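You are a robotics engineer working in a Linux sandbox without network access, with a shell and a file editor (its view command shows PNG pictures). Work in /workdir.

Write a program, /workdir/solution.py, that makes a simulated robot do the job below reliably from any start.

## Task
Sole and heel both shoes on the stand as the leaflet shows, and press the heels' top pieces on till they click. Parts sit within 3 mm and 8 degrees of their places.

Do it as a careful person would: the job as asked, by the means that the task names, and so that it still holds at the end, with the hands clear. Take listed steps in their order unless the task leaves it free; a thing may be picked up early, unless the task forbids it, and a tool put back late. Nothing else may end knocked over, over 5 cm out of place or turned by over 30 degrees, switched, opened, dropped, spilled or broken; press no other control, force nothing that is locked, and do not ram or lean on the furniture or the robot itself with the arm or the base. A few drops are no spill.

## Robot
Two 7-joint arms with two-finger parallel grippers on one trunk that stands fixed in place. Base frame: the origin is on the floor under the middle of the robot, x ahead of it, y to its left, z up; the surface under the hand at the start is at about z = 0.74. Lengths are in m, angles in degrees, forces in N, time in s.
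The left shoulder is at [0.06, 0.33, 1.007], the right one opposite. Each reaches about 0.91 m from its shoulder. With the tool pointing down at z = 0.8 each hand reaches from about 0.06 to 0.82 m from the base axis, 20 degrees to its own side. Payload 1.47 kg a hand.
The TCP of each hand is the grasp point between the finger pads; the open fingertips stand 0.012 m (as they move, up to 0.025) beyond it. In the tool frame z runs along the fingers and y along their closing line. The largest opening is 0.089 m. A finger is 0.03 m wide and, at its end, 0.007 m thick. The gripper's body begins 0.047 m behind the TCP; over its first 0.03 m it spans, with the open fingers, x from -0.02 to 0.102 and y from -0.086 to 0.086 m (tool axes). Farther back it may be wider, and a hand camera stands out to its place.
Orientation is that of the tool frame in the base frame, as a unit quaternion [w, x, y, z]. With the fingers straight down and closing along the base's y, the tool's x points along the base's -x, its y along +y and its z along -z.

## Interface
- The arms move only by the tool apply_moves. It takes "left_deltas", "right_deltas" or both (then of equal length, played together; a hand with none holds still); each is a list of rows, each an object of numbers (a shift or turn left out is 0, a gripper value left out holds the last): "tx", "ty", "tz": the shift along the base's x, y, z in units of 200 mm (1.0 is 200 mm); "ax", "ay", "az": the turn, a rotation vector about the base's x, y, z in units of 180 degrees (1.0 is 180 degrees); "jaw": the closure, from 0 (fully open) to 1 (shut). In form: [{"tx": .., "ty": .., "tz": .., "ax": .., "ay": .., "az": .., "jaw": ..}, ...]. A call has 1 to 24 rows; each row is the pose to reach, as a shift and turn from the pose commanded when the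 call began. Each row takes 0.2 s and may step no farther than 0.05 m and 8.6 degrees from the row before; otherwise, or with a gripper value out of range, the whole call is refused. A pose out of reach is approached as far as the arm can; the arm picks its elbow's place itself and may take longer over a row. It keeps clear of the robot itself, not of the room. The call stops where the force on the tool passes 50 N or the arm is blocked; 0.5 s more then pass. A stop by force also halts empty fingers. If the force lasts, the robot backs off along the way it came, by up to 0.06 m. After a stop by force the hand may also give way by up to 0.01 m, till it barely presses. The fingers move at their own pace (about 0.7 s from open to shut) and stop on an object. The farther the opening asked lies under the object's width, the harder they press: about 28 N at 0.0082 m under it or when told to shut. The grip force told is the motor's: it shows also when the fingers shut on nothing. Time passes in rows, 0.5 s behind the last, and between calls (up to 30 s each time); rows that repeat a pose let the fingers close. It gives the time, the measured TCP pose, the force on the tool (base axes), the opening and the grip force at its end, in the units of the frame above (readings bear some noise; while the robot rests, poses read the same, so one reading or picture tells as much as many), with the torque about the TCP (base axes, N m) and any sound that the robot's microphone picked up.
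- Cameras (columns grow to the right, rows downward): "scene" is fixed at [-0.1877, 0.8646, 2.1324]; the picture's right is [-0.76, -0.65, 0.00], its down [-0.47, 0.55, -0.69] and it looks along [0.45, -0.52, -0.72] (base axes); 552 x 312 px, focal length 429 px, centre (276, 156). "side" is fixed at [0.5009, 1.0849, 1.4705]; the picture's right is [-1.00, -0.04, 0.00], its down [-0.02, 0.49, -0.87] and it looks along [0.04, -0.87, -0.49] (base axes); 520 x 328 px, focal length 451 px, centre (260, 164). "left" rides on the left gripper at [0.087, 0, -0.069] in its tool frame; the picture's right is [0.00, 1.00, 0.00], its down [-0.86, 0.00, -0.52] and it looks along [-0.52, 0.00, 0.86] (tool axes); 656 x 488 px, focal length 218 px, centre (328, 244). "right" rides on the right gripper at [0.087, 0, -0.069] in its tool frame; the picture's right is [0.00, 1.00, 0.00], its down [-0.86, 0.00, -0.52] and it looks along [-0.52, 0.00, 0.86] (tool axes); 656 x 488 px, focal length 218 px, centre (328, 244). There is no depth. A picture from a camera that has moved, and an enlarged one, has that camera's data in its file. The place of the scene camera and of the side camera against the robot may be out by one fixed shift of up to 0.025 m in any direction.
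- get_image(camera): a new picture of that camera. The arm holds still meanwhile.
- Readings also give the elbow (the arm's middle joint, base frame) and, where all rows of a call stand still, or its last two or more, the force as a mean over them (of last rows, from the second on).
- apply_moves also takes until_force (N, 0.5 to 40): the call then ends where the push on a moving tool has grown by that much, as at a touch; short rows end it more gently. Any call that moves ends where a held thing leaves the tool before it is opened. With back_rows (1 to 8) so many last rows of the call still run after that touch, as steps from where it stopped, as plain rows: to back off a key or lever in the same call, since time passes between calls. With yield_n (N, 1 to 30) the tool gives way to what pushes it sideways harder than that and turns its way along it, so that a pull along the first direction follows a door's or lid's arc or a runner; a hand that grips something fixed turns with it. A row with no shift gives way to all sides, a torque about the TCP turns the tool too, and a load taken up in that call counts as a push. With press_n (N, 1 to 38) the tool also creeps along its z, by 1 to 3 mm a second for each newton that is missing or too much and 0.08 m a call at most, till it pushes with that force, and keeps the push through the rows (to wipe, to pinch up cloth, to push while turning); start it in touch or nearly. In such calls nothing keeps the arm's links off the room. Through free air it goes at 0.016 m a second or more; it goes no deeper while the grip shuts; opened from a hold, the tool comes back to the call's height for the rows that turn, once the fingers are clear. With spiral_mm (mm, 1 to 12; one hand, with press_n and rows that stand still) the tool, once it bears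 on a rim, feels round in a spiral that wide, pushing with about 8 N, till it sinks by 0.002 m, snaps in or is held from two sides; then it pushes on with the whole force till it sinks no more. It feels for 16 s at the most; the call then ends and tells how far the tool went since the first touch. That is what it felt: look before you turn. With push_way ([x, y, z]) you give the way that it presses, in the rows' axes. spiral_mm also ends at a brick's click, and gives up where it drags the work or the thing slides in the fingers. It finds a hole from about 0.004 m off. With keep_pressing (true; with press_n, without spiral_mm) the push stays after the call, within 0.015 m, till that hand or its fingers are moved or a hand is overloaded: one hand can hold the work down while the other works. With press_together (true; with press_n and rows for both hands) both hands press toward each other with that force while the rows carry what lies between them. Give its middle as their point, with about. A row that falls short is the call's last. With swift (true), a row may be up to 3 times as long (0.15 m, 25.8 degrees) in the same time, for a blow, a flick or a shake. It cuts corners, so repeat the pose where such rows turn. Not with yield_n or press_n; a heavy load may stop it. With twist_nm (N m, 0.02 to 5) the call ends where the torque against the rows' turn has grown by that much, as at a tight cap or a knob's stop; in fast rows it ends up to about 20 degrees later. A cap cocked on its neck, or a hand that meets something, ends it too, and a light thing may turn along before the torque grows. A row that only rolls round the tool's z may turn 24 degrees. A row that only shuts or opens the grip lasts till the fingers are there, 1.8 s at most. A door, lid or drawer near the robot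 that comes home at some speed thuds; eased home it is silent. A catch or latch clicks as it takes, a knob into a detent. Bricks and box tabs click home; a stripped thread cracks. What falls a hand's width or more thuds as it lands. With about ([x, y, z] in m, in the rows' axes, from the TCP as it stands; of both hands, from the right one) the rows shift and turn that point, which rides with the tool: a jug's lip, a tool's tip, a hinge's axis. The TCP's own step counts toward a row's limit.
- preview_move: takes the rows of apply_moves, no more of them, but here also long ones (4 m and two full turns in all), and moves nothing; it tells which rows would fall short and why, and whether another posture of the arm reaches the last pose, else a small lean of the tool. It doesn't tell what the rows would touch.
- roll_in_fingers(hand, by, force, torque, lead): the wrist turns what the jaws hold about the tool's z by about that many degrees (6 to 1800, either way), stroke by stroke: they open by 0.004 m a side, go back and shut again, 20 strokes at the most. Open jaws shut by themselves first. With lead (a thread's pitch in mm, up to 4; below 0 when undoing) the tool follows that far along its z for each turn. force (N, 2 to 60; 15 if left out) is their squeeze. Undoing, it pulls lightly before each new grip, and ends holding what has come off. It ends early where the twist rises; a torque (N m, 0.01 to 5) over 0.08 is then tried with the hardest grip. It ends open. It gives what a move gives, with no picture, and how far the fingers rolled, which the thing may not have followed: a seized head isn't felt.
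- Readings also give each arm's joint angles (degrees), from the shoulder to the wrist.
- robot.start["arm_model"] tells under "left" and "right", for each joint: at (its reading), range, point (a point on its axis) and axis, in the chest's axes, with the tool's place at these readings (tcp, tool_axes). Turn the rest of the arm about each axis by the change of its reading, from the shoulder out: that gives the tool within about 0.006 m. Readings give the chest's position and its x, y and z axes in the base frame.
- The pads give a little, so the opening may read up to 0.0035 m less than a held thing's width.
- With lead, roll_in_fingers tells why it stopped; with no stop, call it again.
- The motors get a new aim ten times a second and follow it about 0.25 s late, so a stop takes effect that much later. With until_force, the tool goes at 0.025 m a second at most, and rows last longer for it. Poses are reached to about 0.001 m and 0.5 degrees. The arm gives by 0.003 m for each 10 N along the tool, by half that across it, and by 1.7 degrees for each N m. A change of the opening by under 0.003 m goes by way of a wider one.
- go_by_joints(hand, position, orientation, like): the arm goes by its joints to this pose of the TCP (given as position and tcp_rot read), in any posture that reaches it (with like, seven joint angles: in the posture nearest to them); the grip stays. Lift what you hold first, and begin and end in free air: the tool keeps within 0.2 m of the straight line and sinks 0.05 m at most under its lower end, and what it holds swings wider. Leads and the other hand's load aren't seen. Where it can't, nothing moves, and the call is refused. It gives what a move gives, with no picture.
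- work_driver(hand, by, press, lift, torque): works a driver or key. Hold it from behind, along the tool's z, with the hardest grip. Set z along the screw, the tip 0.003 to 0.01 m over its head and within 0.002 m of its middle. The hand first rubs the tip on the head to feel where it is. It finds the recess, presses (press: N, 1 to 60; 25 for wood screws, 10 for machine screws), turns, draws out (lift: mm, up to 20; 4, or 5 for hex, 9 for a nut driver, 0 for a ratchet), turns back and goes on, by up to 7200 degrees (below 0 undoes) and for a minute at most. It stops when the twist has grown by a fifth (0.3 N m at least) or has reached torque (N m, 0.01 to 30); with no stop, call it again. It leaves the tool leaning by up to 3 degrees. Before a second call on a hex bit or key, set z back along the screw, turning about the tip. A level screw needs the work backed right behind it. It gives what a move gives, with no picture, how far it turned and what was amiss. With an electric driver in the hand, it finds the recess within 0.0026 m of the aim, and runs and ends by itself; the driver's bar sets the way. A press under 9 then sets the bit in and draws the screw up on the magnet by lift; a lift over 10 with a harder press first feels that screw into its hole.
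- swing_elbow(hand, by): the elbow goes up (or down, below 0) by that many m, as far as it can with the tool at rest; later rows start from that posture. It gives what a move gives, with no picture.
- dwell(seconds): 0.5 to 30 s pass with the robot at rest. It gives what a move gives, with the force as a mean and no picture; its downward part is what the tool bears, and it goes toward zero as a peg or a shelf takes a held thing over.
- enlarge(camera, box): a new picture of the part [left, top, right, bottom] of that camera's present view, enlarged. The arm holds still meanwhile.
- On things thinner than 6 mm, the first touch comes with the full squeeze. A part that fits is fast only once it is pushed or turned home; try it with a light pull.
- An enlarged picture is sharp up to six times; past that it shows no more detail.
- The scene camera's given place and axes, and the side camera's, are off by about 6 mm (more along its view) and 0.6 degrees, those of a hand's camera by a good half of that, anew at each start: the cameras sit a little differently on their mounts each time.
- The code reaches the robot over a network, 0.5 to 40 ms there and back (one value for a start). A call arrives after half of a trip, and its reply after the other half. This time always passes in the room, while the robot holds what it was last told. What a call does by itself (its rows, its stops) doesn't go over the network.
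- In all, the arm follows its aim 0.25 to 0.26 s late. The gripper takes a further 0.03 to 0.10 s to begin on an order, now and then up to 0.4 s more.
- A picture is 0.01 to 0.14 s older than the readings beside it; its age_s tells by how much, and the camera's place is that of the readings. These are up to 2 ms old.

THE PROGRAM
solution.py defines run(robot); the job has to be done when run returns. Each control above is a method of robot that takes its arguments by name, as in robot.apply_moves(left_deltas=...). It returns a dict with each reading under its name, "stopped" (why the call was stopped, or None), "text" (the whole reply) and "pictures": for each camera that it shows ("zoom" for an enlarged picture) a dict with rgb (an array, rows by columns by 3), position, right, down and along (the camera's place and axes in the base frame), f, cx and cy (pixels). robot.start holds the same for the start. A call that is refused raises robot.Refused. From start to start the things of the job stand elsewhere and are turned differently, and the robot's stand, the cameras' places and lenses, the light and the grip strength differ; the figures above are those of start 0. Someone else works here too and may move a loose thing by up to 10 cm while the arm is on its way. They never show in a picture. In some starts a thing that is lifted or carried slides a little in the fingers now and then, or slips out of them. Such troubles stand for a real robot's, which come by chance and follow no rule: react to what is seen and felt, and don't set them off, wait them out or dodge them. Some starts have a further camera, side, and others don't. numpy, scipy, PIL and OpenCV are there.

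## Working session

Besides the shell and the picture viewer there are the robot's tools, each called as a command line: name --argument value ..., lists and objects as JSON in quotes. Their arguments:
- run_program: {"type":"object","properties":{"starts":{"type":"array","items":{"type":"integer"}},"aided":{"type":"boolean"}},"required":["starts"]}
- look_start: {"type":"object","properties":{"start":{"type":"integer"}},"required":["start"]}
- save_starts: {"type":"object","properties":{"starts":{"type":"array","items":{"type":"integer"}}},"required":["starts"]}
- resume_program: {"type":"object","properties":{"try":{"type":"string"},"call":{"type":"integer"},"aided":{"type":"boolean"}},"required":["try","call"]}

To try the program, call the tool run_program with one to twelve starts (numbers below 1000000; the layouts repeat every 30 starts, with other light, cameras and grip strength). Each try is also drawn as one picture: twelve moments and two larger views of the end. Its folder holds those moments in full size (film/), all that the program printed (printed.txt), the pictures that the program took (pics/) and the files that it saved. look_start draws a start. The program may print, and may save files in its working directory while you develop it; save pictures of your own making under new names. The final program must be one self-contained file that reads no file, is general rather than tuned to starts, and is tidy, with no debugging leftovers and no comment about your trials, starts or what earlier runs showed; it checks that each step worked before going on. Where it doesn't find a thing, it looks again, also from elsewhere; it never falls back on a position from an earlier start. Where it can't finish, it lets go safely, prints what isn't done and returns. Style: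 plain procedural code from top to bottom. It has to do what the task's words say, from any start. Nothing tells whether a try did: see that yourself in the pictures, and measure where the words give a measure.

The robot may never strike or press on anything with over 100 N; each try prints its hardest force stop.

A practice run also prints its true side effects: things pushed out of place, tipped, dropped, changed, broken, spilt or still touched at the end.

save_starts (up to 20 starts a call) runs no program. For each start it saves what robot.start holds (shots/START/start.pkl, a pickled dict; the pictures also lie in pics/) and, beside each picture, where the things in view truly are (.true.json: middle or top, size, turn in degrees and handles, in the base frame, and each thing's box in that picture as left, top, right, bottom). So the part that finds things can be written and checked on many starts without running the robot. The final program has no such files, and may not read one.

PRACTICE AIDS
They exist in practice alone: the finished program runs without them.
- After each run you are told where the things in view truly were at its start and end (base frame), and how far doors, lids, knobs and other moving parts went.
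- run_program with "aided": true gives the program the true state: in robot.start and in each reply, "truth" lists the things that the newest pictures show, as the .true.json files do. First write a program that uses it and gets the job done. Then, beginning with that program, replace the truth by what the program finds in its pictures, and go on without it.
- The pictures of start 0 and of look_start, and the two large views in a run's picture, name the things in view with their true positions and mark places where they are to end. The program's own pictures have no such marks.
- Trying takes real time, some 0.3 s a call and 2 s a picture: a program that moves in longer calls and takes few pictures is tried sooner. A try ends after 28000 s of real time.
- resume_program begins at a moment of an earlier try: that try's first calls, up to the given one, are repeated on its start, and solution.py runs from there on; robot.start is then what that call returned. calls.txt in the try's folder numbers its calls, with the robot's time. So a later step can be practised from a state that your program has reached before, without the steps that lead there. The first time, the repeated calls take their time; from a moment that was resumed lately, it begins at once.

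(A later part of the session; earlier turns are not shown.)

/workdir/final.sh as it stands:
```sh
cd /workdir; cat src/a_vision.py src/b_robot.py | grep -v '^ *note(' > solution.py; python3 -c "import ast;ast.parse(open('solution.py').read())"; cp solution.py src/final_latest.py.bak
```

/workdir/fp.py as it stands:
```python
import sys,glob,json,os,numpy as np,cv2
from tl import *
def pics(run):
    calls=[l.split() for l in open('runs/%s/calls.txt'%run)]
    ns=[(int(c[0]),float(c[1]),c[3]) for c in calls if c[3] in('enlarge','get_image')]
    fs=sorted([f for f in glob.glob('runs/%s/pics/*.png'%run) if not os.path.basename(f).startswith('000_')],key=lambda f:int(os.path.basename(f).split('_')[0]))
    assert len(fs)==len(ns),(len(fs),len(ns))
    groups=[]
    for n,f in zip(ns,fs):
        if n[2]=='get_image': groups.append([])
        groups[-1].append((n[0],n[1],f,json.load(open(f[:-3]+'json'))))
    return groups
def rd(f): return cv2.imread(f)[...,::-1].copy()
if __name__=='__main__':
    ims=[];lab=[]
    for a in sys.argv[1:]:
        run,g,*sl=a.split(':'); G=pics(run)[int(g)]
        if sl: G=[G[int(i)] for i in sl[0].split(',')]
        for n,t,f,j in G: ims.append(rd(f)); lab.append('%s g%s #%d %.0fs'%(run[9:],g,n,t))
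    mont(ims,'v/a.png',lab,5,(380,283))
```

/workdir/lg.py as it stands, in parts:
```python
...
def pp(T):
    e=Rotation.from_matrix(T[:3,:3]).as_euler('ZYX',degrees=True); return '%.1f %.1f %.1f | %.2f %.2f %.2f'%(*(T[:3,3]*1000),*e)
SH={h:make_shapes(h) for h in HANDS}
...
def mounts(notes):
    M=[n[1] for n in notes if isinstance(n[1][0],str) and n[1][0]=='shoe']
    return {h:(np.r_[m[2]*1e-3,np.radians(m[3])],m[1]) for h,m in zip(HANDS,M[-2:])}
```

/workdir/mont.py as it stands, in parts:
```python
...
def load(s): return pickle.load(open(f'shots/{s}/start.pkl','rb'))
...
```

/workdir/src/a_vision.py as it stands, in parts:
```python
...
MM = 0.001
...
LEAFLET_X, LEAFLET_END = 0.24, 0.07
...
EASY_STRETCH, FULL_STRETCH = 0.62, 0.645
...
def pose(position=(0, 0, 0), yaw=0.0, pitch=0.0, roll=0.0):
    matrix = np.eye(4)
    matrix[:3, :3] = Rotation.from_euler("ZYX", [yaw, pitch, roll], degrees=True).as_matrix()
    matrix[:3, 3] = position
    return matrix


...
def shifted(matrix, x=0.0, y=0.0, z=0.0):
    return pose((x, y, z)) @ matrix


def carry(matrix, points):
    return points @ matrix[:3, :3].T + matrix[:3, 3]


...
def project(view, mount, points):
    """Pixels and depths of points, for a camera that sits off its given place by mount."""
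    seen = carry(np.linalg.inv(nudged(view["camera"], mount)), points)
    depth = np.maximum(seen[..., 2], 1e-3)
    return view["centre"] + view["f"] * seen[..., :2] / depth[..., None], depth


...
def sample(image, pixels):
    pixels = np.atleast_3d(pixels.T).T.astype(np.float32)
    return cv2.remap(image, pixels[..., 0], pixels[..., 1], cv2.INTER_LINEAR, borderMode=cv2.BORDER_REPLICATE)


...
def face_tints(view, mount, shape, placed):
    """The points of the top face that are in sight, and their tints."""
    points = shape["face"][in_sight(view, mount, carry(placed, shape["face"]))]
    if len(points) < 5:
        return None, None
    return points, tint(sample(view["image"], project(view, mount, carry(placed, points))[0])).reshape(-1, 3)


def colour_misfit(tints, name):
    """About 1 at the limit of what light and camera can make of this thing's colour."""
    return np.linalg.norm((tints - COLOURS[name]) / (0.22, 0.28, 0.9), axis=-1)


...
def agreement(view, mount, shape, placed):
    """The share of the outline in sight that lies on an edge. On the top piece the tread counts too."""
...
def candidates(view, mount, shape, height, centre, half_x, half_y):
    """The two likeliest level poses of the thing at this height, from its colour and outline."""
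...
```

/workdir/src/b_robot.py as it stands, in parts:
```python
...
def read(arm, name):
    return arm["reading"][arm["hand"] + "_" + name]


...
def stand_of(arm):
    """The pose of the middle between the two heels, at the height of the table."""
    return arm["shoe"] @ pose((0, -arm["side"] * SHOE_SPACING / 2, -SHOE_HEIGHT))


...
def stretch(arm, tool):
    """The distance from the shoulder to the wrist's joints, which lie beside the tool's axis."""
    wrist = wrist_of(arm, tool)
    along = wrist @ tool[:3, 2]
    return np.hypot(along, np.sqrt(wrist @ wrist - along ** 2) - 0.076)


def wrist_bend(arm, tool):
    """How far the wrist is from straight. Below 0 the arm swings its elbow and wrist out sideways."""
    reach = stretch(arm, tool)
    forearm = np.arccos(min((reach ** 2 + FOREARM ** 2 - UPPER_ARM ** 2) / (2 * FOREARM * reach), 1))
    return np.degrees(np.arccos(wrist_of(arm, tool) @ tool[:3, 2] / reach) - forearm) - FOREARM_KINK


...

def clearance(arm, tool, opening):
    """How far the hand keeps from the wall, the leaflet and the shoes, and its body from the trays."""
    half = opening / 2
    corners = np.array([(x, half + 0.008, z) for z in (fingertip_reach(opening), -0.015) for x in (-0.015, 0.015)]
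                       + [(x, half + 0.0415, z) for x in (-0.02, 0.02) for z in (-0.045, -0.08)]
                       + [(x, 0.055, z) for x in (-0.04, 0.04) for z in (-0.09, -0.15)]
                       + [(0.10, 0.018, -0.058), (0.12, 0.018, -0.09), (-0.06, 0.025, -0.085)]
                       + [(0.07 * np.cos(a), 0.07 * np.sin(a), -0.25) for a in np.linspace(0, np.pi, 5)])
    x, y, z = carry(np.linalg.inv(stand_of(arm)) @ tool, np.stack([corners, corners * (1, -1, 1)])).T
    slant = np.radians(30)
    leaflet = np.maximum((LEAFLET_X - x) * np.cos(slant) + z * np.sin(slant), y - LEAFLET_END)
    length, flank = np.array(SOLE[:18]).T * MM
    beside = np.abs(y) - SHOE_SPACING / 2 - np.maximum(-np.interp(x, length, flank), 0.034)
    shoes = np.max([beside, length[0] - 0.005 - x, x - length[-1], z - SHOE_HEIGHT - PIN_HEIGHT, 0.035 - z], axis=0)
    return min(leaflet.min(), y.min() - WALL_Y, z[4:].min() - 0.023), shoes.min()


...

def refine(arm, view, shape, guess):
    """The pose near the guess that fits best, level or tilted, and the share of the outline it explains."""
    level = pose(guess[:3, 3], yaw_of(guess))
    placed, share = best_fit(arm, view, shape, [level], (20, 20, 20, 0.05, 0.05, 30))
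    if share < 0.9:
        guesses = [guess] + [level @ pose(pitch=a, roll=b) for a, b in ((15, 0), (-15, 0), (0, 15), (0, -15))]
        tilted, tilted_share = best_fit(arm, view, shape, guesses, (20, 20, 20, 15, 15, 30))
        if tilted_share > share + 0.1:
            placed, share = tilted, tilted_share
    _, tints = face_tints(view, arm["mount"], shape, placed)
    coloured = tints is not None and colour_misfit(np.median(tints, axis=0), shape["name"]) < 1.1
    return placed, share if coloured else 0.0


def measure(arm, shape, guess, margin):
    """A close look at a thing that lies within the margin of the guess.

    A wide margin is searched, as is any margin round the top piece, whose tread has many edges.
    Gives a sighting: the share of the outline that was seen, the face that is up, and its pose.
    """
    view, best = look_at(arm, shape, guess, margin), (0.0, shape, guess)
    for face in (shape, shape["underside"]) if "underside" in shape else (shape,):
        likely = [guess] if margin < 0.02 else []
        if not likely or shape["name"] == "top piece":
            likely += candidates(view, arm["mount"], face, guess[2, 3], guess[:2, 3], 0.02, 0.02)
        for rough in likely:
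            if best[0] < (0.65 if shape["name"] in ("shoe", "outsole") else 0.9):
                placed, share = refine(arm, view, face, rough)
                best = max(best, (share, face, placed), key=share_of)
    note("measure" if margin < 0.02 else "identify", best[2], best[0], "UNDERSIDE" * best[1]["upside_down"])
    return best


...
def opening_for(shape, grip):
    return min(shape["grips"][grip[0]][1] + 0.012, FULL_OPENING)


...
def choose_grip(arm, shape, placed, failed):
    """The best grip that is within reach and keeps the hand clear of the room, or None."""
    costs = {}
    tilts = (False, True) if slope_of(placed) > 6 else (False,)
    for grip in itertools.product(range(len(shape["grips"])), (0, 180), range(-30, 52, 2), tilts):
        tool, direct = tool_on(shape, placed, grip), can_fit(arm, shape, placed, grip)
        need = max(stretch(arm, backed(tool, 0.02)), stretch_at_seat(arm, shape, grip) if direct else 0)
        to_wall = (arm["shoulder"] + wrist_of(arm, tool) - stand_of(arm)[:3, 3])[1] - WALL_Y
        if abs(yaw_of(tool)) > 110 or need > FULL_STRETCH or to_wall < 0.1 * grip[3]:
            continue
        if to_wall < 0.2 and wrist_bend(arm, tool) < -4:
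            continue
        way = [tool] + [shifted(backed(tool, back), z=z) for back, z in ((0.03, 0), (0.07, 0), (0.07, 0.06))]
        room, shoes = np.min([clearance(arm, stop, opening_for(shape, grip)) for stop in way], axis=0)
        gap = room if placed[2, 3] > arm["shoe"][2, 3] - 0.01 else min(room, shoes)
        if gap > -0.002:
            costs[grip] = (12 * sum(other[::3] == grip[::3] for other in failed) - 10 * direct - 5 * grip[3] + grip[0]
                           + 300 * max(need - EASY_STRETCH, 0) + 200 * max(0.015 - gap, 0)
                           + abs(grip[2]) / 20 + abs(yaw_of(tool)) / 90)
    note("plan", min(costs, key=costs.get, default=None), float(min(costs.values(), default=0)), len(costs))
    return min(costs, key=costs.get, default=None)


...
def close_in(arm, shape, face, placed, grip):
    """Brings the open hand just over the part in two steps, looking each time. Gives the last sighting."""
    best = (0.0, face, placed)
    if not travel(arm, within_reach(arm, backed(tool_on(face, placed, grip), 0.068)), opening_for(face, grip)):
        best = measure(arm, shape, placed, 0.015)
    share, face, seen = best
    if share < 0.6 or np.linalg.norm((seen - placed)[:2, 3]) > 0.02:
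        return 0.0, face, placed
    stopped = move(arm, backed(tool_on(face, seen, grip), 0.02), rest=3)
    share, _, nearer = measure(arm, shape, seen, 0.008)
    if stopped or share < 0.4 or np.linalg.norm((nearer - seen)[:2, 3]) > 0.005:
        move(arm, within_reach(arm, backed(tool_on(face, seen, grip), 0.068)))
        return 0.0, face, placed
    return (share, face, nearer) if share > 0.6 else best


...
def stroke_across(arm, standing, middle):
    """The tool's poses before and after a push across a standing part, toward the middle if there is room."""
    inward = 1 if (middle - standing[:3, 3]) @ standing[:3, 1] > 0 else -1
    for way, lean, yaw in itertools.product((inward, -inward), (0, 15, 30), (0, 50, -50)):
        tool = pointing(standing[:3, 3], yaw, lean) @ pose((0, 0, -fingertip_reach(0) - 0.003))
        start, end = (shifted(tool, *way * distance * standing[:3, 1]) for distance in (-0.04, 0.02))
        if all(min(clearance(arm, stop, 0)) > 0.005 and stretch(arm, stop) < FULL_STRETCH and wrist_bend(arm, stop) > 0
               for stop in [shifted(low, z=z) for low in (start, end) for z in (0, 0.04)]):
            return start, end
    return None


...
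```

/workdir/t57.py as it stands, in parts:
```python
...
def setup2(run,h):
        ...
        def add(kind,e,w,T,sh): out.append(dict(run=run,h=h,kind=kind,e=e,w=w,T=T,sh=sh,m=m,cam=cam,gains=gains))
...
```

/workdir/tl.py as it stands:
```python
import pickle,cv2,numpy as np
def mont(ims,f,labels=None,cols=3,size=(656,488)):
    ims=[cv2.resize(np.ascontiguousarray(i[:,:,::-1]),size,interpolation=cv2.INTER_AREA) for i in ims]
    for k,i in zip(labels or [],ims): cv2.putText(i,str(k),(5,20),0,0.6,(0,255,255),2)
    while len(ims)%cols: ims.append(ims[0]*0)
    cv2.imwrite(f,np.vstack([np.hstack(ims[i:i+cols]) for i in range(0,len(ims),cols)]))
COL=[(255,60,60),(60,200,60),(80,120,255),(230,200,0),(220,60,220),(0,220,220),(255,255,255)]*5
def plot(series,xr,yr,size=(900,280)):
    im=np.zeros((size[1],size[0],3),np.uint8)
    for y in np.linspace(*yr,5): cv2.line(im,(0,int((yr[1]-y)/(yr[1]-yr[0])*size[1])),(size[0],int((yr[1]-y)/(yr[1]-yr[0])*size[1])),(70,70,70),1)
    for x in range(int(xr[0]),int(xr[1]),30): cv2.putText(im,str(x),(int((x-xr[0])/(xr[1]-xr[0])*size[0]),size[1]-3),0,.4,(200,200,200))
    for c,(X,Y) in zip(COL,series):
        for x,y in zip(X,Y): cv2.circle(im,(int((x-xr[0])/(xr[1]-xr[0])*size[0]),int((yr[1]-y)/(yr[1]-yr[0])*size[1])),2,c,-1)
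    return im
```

```bash
cd /workdir; python3 fp.py 044_start1052:14 044_start1052:16:1 044_start1058:16:1 044_start1058:17 044_start1058:18 ; cat > t69.py <<'E'
from t57 import *
import t50,lg
def mk(run,h='right'):
    mine,view,P,m,cam,gains,s=setup2(run,h); st=pickle.load(open('shots/%s/start.pkl'%run.split('start')[1],'rb'))
    arm={'mount':m,'shoe':P,'hand':h,'side':1 if h=='left' else -1,'shoulder':np.add(st["chest position"], st["arm_model"][h]["point"][0]),'camera':cam}
    return arm,view,pics(run)
if __name__=='__main__':
  shape=SH['right']['orange lift']
  for run,gs in (('044_start1052',range(14,21)),('044_start1058',range(17,25))):
    arm,view,G=mk(run); print(run,pp(arm['shoe']))
    for g in gs:
        C=candidates(view(G[g][0],0.089),arm['mount'],shape,0.761,arm['shoe'][:2,3]+(0.03,-0.25),0.38,0.35)
        if not C: print(g,'none'); continue
        T=C[0]
        for i,(e,w,mg) in enumerate(zip(G[g][1:4],(0.089,0.067,0.067),(0.025,0.015,0.008))):
            v=view(e,w); t50.look_at=lambda *a:v; s,f,T=t50.measure(arm,shape,T,mg); t=face_tints(v,arm['mount'],shape,T)[1]
            print(g,e[0],round(s,2),pp(T),'tint',np.round(np.median(t,0),2),round(colour_misfit(np.median(t,0),shape['name']),2),round(agreement(v,arm['mount'],shape,T),2),choose_grip(arm,shape,T,[]) if i==0 else pp(v['tool']))
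E
python3 t69.py
```

```text
044_start1052 639.8 -45.5 871.0 | 0.07 -0.01 0.00
14 389 1.0 673.9 -104.8 759.7 | -0.31 -1.17 23.22 tint [ 0.54 -0.69 -0.27] 0.73 1.0 (1, 180, -2, True)
14 393 1.0 673.8 -104.7 759.8 | 0.30 -0.25 24.76 tint [ 0.52 -0.6  -0.19] 0.97 1.0 666.8 -138.1 845.2 | -89.49 25.13 -178.58
14 395 0.0 673.8 -104.7 759.8 | 0.30 -0.25 24.76 tint [ 0.51 -0.57 -0.37] 1.16 0.99 667.6 -118.6 801.5 | -89.88 26.76 -179.75
15 401 1.0 674.2 -104.8 759.5 | -0.12 -0.87 23.22 tint [ 0.54 -0.69 -0.28] 0.73 1.0 (1, 180, -2, True)
15 405 1.0 673.7 -104.8 759.7 | 0.27 -0.26 24.79 tint [ 0.52 -0.61 -0.18] 0.96 1.0 666.9 -138.4 844.5 | -89.58 25.13 -178.87
15 407 0.0 673.7 -104.8 759.7 | 0.27 -0.26 24.79 tint [ 0.51 -0.57 -0.29] 1.14 0.99 668.5 -118.5 801.9 | -89.78 26.67 -179.53
16 413 1.0 673.8 -105.0 759.6 | -0.47 -1.54 23.22 tint [ 0.54 -0.69 -0.22] 0.71 1.0 (1, 180, -2, True)
17 416 1.0 673.7 -105.0 759.6 | -0.17 -1.50 24.80 tint [ 0.54 -0.72 -0.33] 0.7 1.0 (1, 180, -2, True)
18 419 1.0 673.7 -105.1 758.1 | 0.28 -0.58 25.31 tint [ 0.55 -0.75 -0.24] 0.53 1.0 (1, 180, 0, True)
19 422 1.0 674.4 -104.9 759.0 | 0.54 -0.02 25.45 tint [ 0.54 -0.75 -0.14] 0.48 1.0 (1, 180, 0, True)
20 425 0.67 674.6 -105.5 758.6 | 0.38 -0.25 25.03 tint [ 0.55 -0.73 -0.25] 0.6 0.67 (1, 180, -2, True)
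044_start1058 540.0 -44.0 871.0 | -0.02 0.02 -0.00
17 402 1.0 768.8 -242.9 745.4 | -0.26 0.00 -0.00 tint [ 0.53 -0.67 -0.31] 0.82 1.0 None
18 406 1.0 771.4 -242.3 747.1 | -0.38 0.00 -0.00 tint [ 0.53 -0.67 -0.13] 0.72 1.0 None
19 408 1.0 771.4 -242.3 747.0 | -0.37 0.00 -0.00 tint [ 0.53 -0.67 -0.19] 0.74 1.0 None
20 411 1.0 770.7 -242.6 747.8 | -0.32 0.00 -0.00 tint [ 0.53 -0.67 -0.18] 0.75 1.0 None
21 414 1.0 770.5 -243.2 747.3 | -0.31 0.00 0.00 tint [ 0.54 -0.7  -0.17] 0.63 1.0 None
22 417 1.0 771.2 -243.5 746.8 | -0.28 0.00 0.00 tint [ 0.54 -0.72 -0.15] 0.58 1.0 None
23 420 0.99 771.0 -243.5 747.4 | -0.31 0.00 0.00 tint [ 0.55 -0.76 -0.19] 0.49 0.99 NoneTraceback (most recent call last):
  File "/workdir/t69.py", line 17, in <module>
    print(g,e[0],round(s,2),pp(T),'tint',np.round(np.median(t,0),2),round(colour_misfit(np.median(t,0),shape['name']),2),round(agreement(v,arm['mount'],shape,T),2),choose_grip(arm,shape,T,[]) if i==0 else pp(v['tool']))
                                                  ~~~~~~~~~^^^^^
    return _ureduce(a, func=_median, keepdims=keepdims, axis=axis, out=out,
                    overwrite_input=overwrite_input)
    axis = _nx.normalize_axis_tuple(axis, nd)
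    axis = tuple(normalize_axis_index(ax, ndim, argname) for ax in axis)
    axis = tuple(normalize_axis_index(ax, ndim, argname) for ax in axis)
                 ~~~~~~~~~~~~~~~~~~~~^^^^^^^^^^^^^^^^^^^
numpy.exceptions.AxisError: axis 0 is out of bounds for array of dimension 0
```

View /workdir/v/a.png

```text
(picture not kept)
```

```bash
cd /workdir; cmp src/b_robot.py src/b_robot_v9.py.bak; grep -l -i leaflet shots/*/pics/*.true.json | wc -l; grep -l -i "leaflet" t*.py g*.py; cat > t70.py <<'E'
from t69 import *
from multiprocessing import Pool
def one(run):
    cv2.setNumThreads(1)
    arm,view,G=mk(run); S=stand_of(arm)
    g=[g for g in G[2:] if g[0][2].endswith('_right.png')][0]; v=view(g[0],0.089)
    x,y=np.mgrid[330:180:-1,100:-560:-1]*MM
    im=np.clip(sample(v['image'],project(v,arm['mount'],carry(S,np.dstack([x,y,0*x])))[0])*1.3,0,255).astype(np.uint8)
    im[330-240,::4]=(255,0,0); im[330-260,::4]=(0,255,0); im[::4,608]=(255,0,0)
    return im,'%s %.3f %.3f'%(run[-4:],*S[:2,3])
R=['044_start%d'%s for s in (1050,1052,1054,1056,1058,1061,1063,1065,1067,1069)]+['043_start1040','043_start1049']
with Pool(2) as p: o=p.map(one,R)
mont([a for a,b in o],'v/a.png',[b for a,b in o],2,(660,150))
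E
time python3 t70.py
```

```text
0multiprocessing.pool.RemoteTraceback: 
"""
Traceback (most recent call last):
  File "/workdir/t70.py", line 5, in one
    arm,view,G=mk(run); S=stand_of(arm)
               ~~^^^^^
  File "/workdir/t69.py", line 4, in mk
    mine,view,P,m,cam,gains,s=setup2(run,h); st=pickle.load(open('shots/%s/start.pkl'%run.split('start')[1],'rb'))
                              ~~~~~~^^^^^^^
  File "/workdir/t57.py", line 6, in setup2
    st=pickle.load(open('shots/%s/start.pkl'%run.split('start')[1],'rb'))
                   ~~~~^^^^^^^^^^^^^^^^^^^^^^^^^^^^^^^^^^^^^^^^^^^^^^^^^
FileNotFoundError: [Errno 2] No such file or directory: 'shots/1050/start.pkl'
"""

The above exception was the direct cause of the following exception:

Traceback (most recent call last):
  File "/workdir/t70.py", line 12, in <module>
    with Pool(2) as p: o=p.map(one,R)
                         ~~~~~^^^^^^^
FileNotFoundError: [Errno 2] No such file or directory: 'shots/1050/start.pkl'

real	0m2.077s
user	0m1.448s
sys	0m0.281s
```

View /workdir/v/a.png

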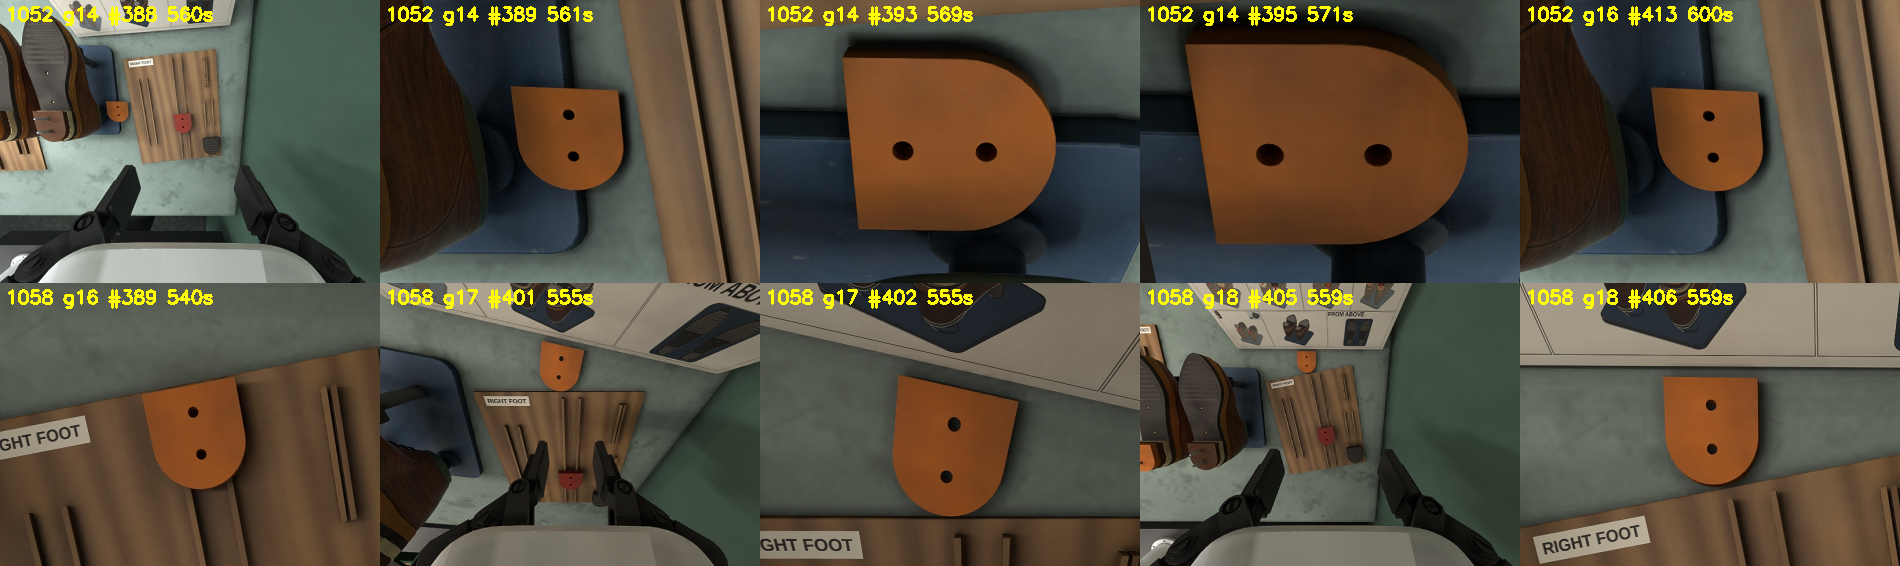

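```bash
cd /workdir; cat > t70.py <<'E'
from t69 import *
from multiprocessing import Pool
def one(run):
    cv2.setNumThreads(1)
    if run[:3]=='044':
        arm,view,G=mk(run); gs=[g for g in G[2:] if g[0][2].endswith('_right.png')]; vs=[view(g[0],0.089) for g in gs[:25]]
    else:
        views,notes,calls=load(run); m,P=mounts(notes)['right']; arm={'mount':m,'shoe':P,'side':-1}
        vs=[views[n] for n in views if calls[n][:2]==('right','get_image')][1:25]
    S=stand_of(arm); out=[]
    for v in (vs[0],max(vs,key=lambda v:v['camera'][0,3]-v['camera'][1,3]-v['camera'][2,3])):
        x,y=np.mgrid[330:200:-1,100:-560:-1]*MM
        im=np.clip(sample(v['image'],project(v,arm['mount'],carry(S,np.dstack([x,y,0*x])))[0])*1.3,0,255).astype(np.uint8)
        im[330-240,::4]=(255,0,0); im[330-260,::4]=(0,255,0); im[::4,608]=(255,0,0); out.append(im)
    return np.hstack(out),'%s %.3f %.3f'%(run[-4:],*S[:2,3])
R=['044_start1052','044_start1058']+['042_start%d'%s for s in (46,145,82,1026,1032)]
with Pool(2) as p: o=p.map(one,R)
mont([a for a,b in o],'v/c.png',[b for a,b in o],1,(1320,130))
E
time python3 t70.py
```

```text
real	0m3.081s
user	0m3.421s
sys	0m0.593s
```

View /workdir/v/c.png

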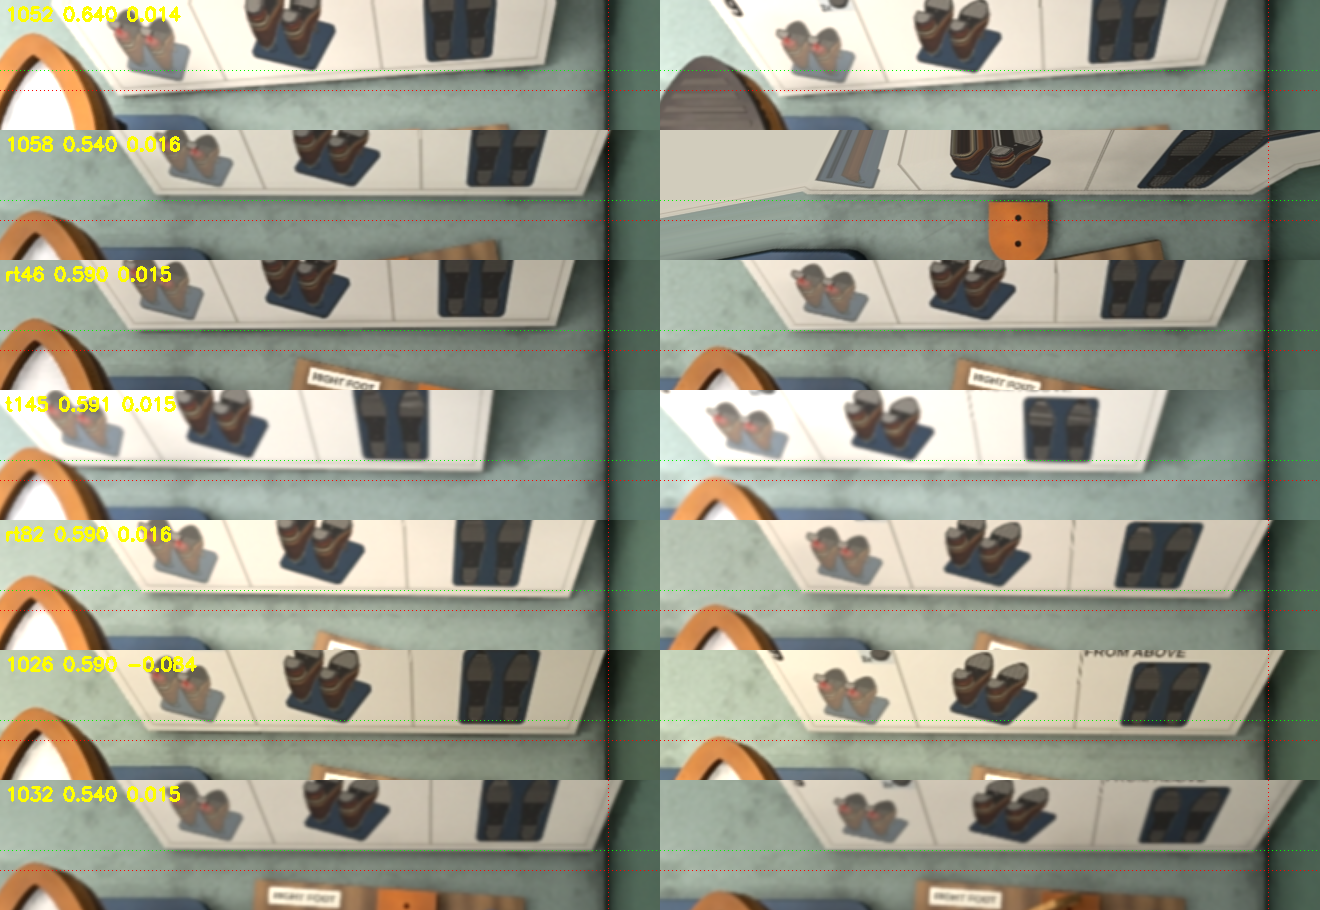

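```bash
cd /workdir; python3 - <<'E'
s=open('src/b_robot.py').read()
def rep(a,b):
    global s
    assert s.count(a)==1,(a,s.count(a)); s=s.replace(a,b)
rep('''def clearance(arm, tool, opening):
    """How far the hand keeps from the wall, the leaflet and the shoes, and its body from the trays."""
''','''def leaflet_gap(arm, points):
    """How far these points keep from the leaflet, were it as near as it can stand."""
    x, y, z = carry(np.linalg.inv(stand_of(arm)), points).T
    slant = np.radians(30)
    return np.maximum((LEAFLET_X - x) * np.cos(slant) + z * np.sin(slant), y - LEAFLET_END).min()


def clearance(arm, tool, opening, part):
    """How far the hand keeps from the wall, the leaflet and the shoes, and its body from the trays.

    The leaflet can stand no nearer than the part's points allow.
    """
''')
rep('''    x, y, z = carry(np.linalg.inv(stand_of(arm)) @ tool, np.stack([corners, corners * (1, -1, 1)])).T
    slant = np.radians(30)
    leaflet = np.maximum((LEAFLET_X - x) * np.cos(slant) + z * np.sin(slant), y - LEAFLET_END)
''','''    corners = carry(tool, np.stack([corners, corners * (1, -1, 1)]))
    leaflet = leaflet_gap(arm, corners) - np.clip(leaflet_gap(arm, part) - 0.004, -0.025, 0)
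    x, y, z = carry(np.linalg.inv(stand_of(arm)), corners).T
''')
rep('min(leaflet.min(), y.min()','min(leaflet, y.min()')
rep('''    costs = {}
''','''    costs, rim = {}, carry(placed, shape["rim"])
''')
rep('clearance(arm, stop, opening_for(shape, grip))','clearance(arm, stop, opening_for(shape, grip), rim)')
rep('''        if all(min(clearance(arm, stop, 0)) > 0.005 and stretch(arm, stop) < FULL_STRETCH and wrist_bend(arm, stop) > 0
               for stop in [shifted(low, z=z) for low in (start, end) for z in (0, 0.04)]):
''','''        if all(min(clearance(arm, stop, 0, standing[:3, 3])) > 0.005 and stretch(arm, stop) < FULL_STRETCH
               and wrist_bend(arm, stop) > 0 for stop in (start, end, shifted(start, z=0.04), shifted(end, z=0.04))):
''')
rep('def refine(arm, view, shape, guess):','def refine(arm, view, shape, guess, colour_limit):')
rep('shape["name"]) < 1.1','shape["name"]) < colour_limit')
rep('def measure(arm, shape, guess, margin):','def measure(arm, shape, guess, margin, colour_limit=1.1):')
rep('refine(arm, view, face, rough)','refine(arm, view, face, rough, colour_limit)')
rep('''    """Brings the open hand just over the part in two steps, looking each time. Gives the last sighting."""
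''','''    """Brings the open hand just over the part in two steps, looking each time. Gives the last sighting.

    The hand's shadow dulls the part's colour, so that counts less the nearer the hand is.
    """
''')
rep('measure(arm, shape, placed, 0.015)','measure(arm, shape, placed, 0.015, colour_limit=1.4)')
rep('measure(arm, shape, seen, 0.008)','measure(arm, shape, seen, 0.008, colour_limit=2.0)')
open('src/b_robot.py','w').write(s)
E
cat > t71.py <<'E'
from t69 import *
from multiprocessing import Pool
arm,view,G=mk('044_start1058'); sh=SH['right']['orange lift']
t=time.time(); print(choose_grip(arm,sh,pose((0.7714,-0.2423,0.747),-0.4),[]),time.time()-t)
def one(a):
    name,sx,sy,foot,back,y,yaw=a; A=dict(arm,shoe=pose((sx,sy-0.06,0.871))); s=SH['right'][name]
    x=foot-back-carry(pose(yaw=yaw),s['rim'])[:,0].max()
    g=choose_grip(A,s,pose((sx+x,sy+y,0.74+s['thickness']),yaw),[])
    return '.' if g is None else str(g[0])
with Pool(2) as p:
  for name,y in (('orange lift',-0.28),('shank',-0.37)):
    for sx,sy in ((0.54,0.015),(0.64,0.015),(0.59,-0.085)):
        print(name,sx,sy,' '.join(''.join(p.map(one,[(name,sx,sy,0.26,back,y,yaw) for yaw in range(-180,180,20)])) for back in (0,0.025,0.04)))
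E
time python3 t71.py
```

```text
(0, 0, 18, False) 0.1351490020751953
orange lift 0.54 0.015 003311000000011220 000110000000001200 000000000000000000
orange lift 0.64 0.015 000311200000311220 000111200000011220 000111000000011100
orange lift 0.59 -0.085 003311000000011220 000111000000011220 000100000000000100
shank 0.54 0.015 000022000000011000 000020000000011000 000000000000000000
shank 0.64 0.015 00.222.0000.111.00 002222200000111100 002222000000111100
shank 0.59 -0.085 000222000000111000 000222000000111000 000220000000011000
real	0m20.672s
user	0m37.:00s
sys	0m0.101s
```

```bash
cd /workdir; sh final.sh; awk 'length>120{print FNR" "length}' solution.py; diff solution.py src/final_run043.py.bak | grep -c '^<'; cat > t72.py <<'E'
from t69 import *
from multiprocessing import Pool
arm,view,G=mk('044_start1058')
def one(a):
    name,h,sx,sy,x,y=a; side=1 if h=='left' else -1
    A=dict(arm,side=side,shoe=pose((sx,sy+0.06*side,0.871)),shoulder=arm['shoulder']*(1,-side,1)); s=SH[h][name]
    return str(sum(choose_grip(A,s,pose((sx+x,sy+y*side,0.745+s['thickness']),yaw),[]) is None for yaw in (0,50,100,-40))).replace('0','.')
Y=(0.09,0.12,0.15,0.3,0.41,0.44,0.47)
with Pool(2) as p:
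  for name in ('orange lift',):
    for x in (0.27,0.2,0.1,0,-0.1,-0.18):
        print(name,'%5.2f'%x,'   '.join(''.join(p.map(one,[(name,'left',sx,sy,x,y) for y in Y[::-1]]))+'|'+''.join(p.map(one,[(name,'right',sx,sy,x,y) for y in Y])) for sx,sy in ((0.54,-0.085),(0.64,0.015))))
E
time timeout 200 python3 t72.py
```

```text
30
orange lift  0.27 .....44|4444444   ....144|4444444
orange lift  0.20 ......4|42....2   ....244|44....4
orange lift  0.10 ......4|4......   ......4|4......
orange lift  0.00 ......4|4......   ......4|4......
orange lift -0.10 .......|.......   .......|.......
orange lift -0.18 .......|.......   .......|.......
real	0m57.481s
user	1m39.863s
sys	0m0.269s
```

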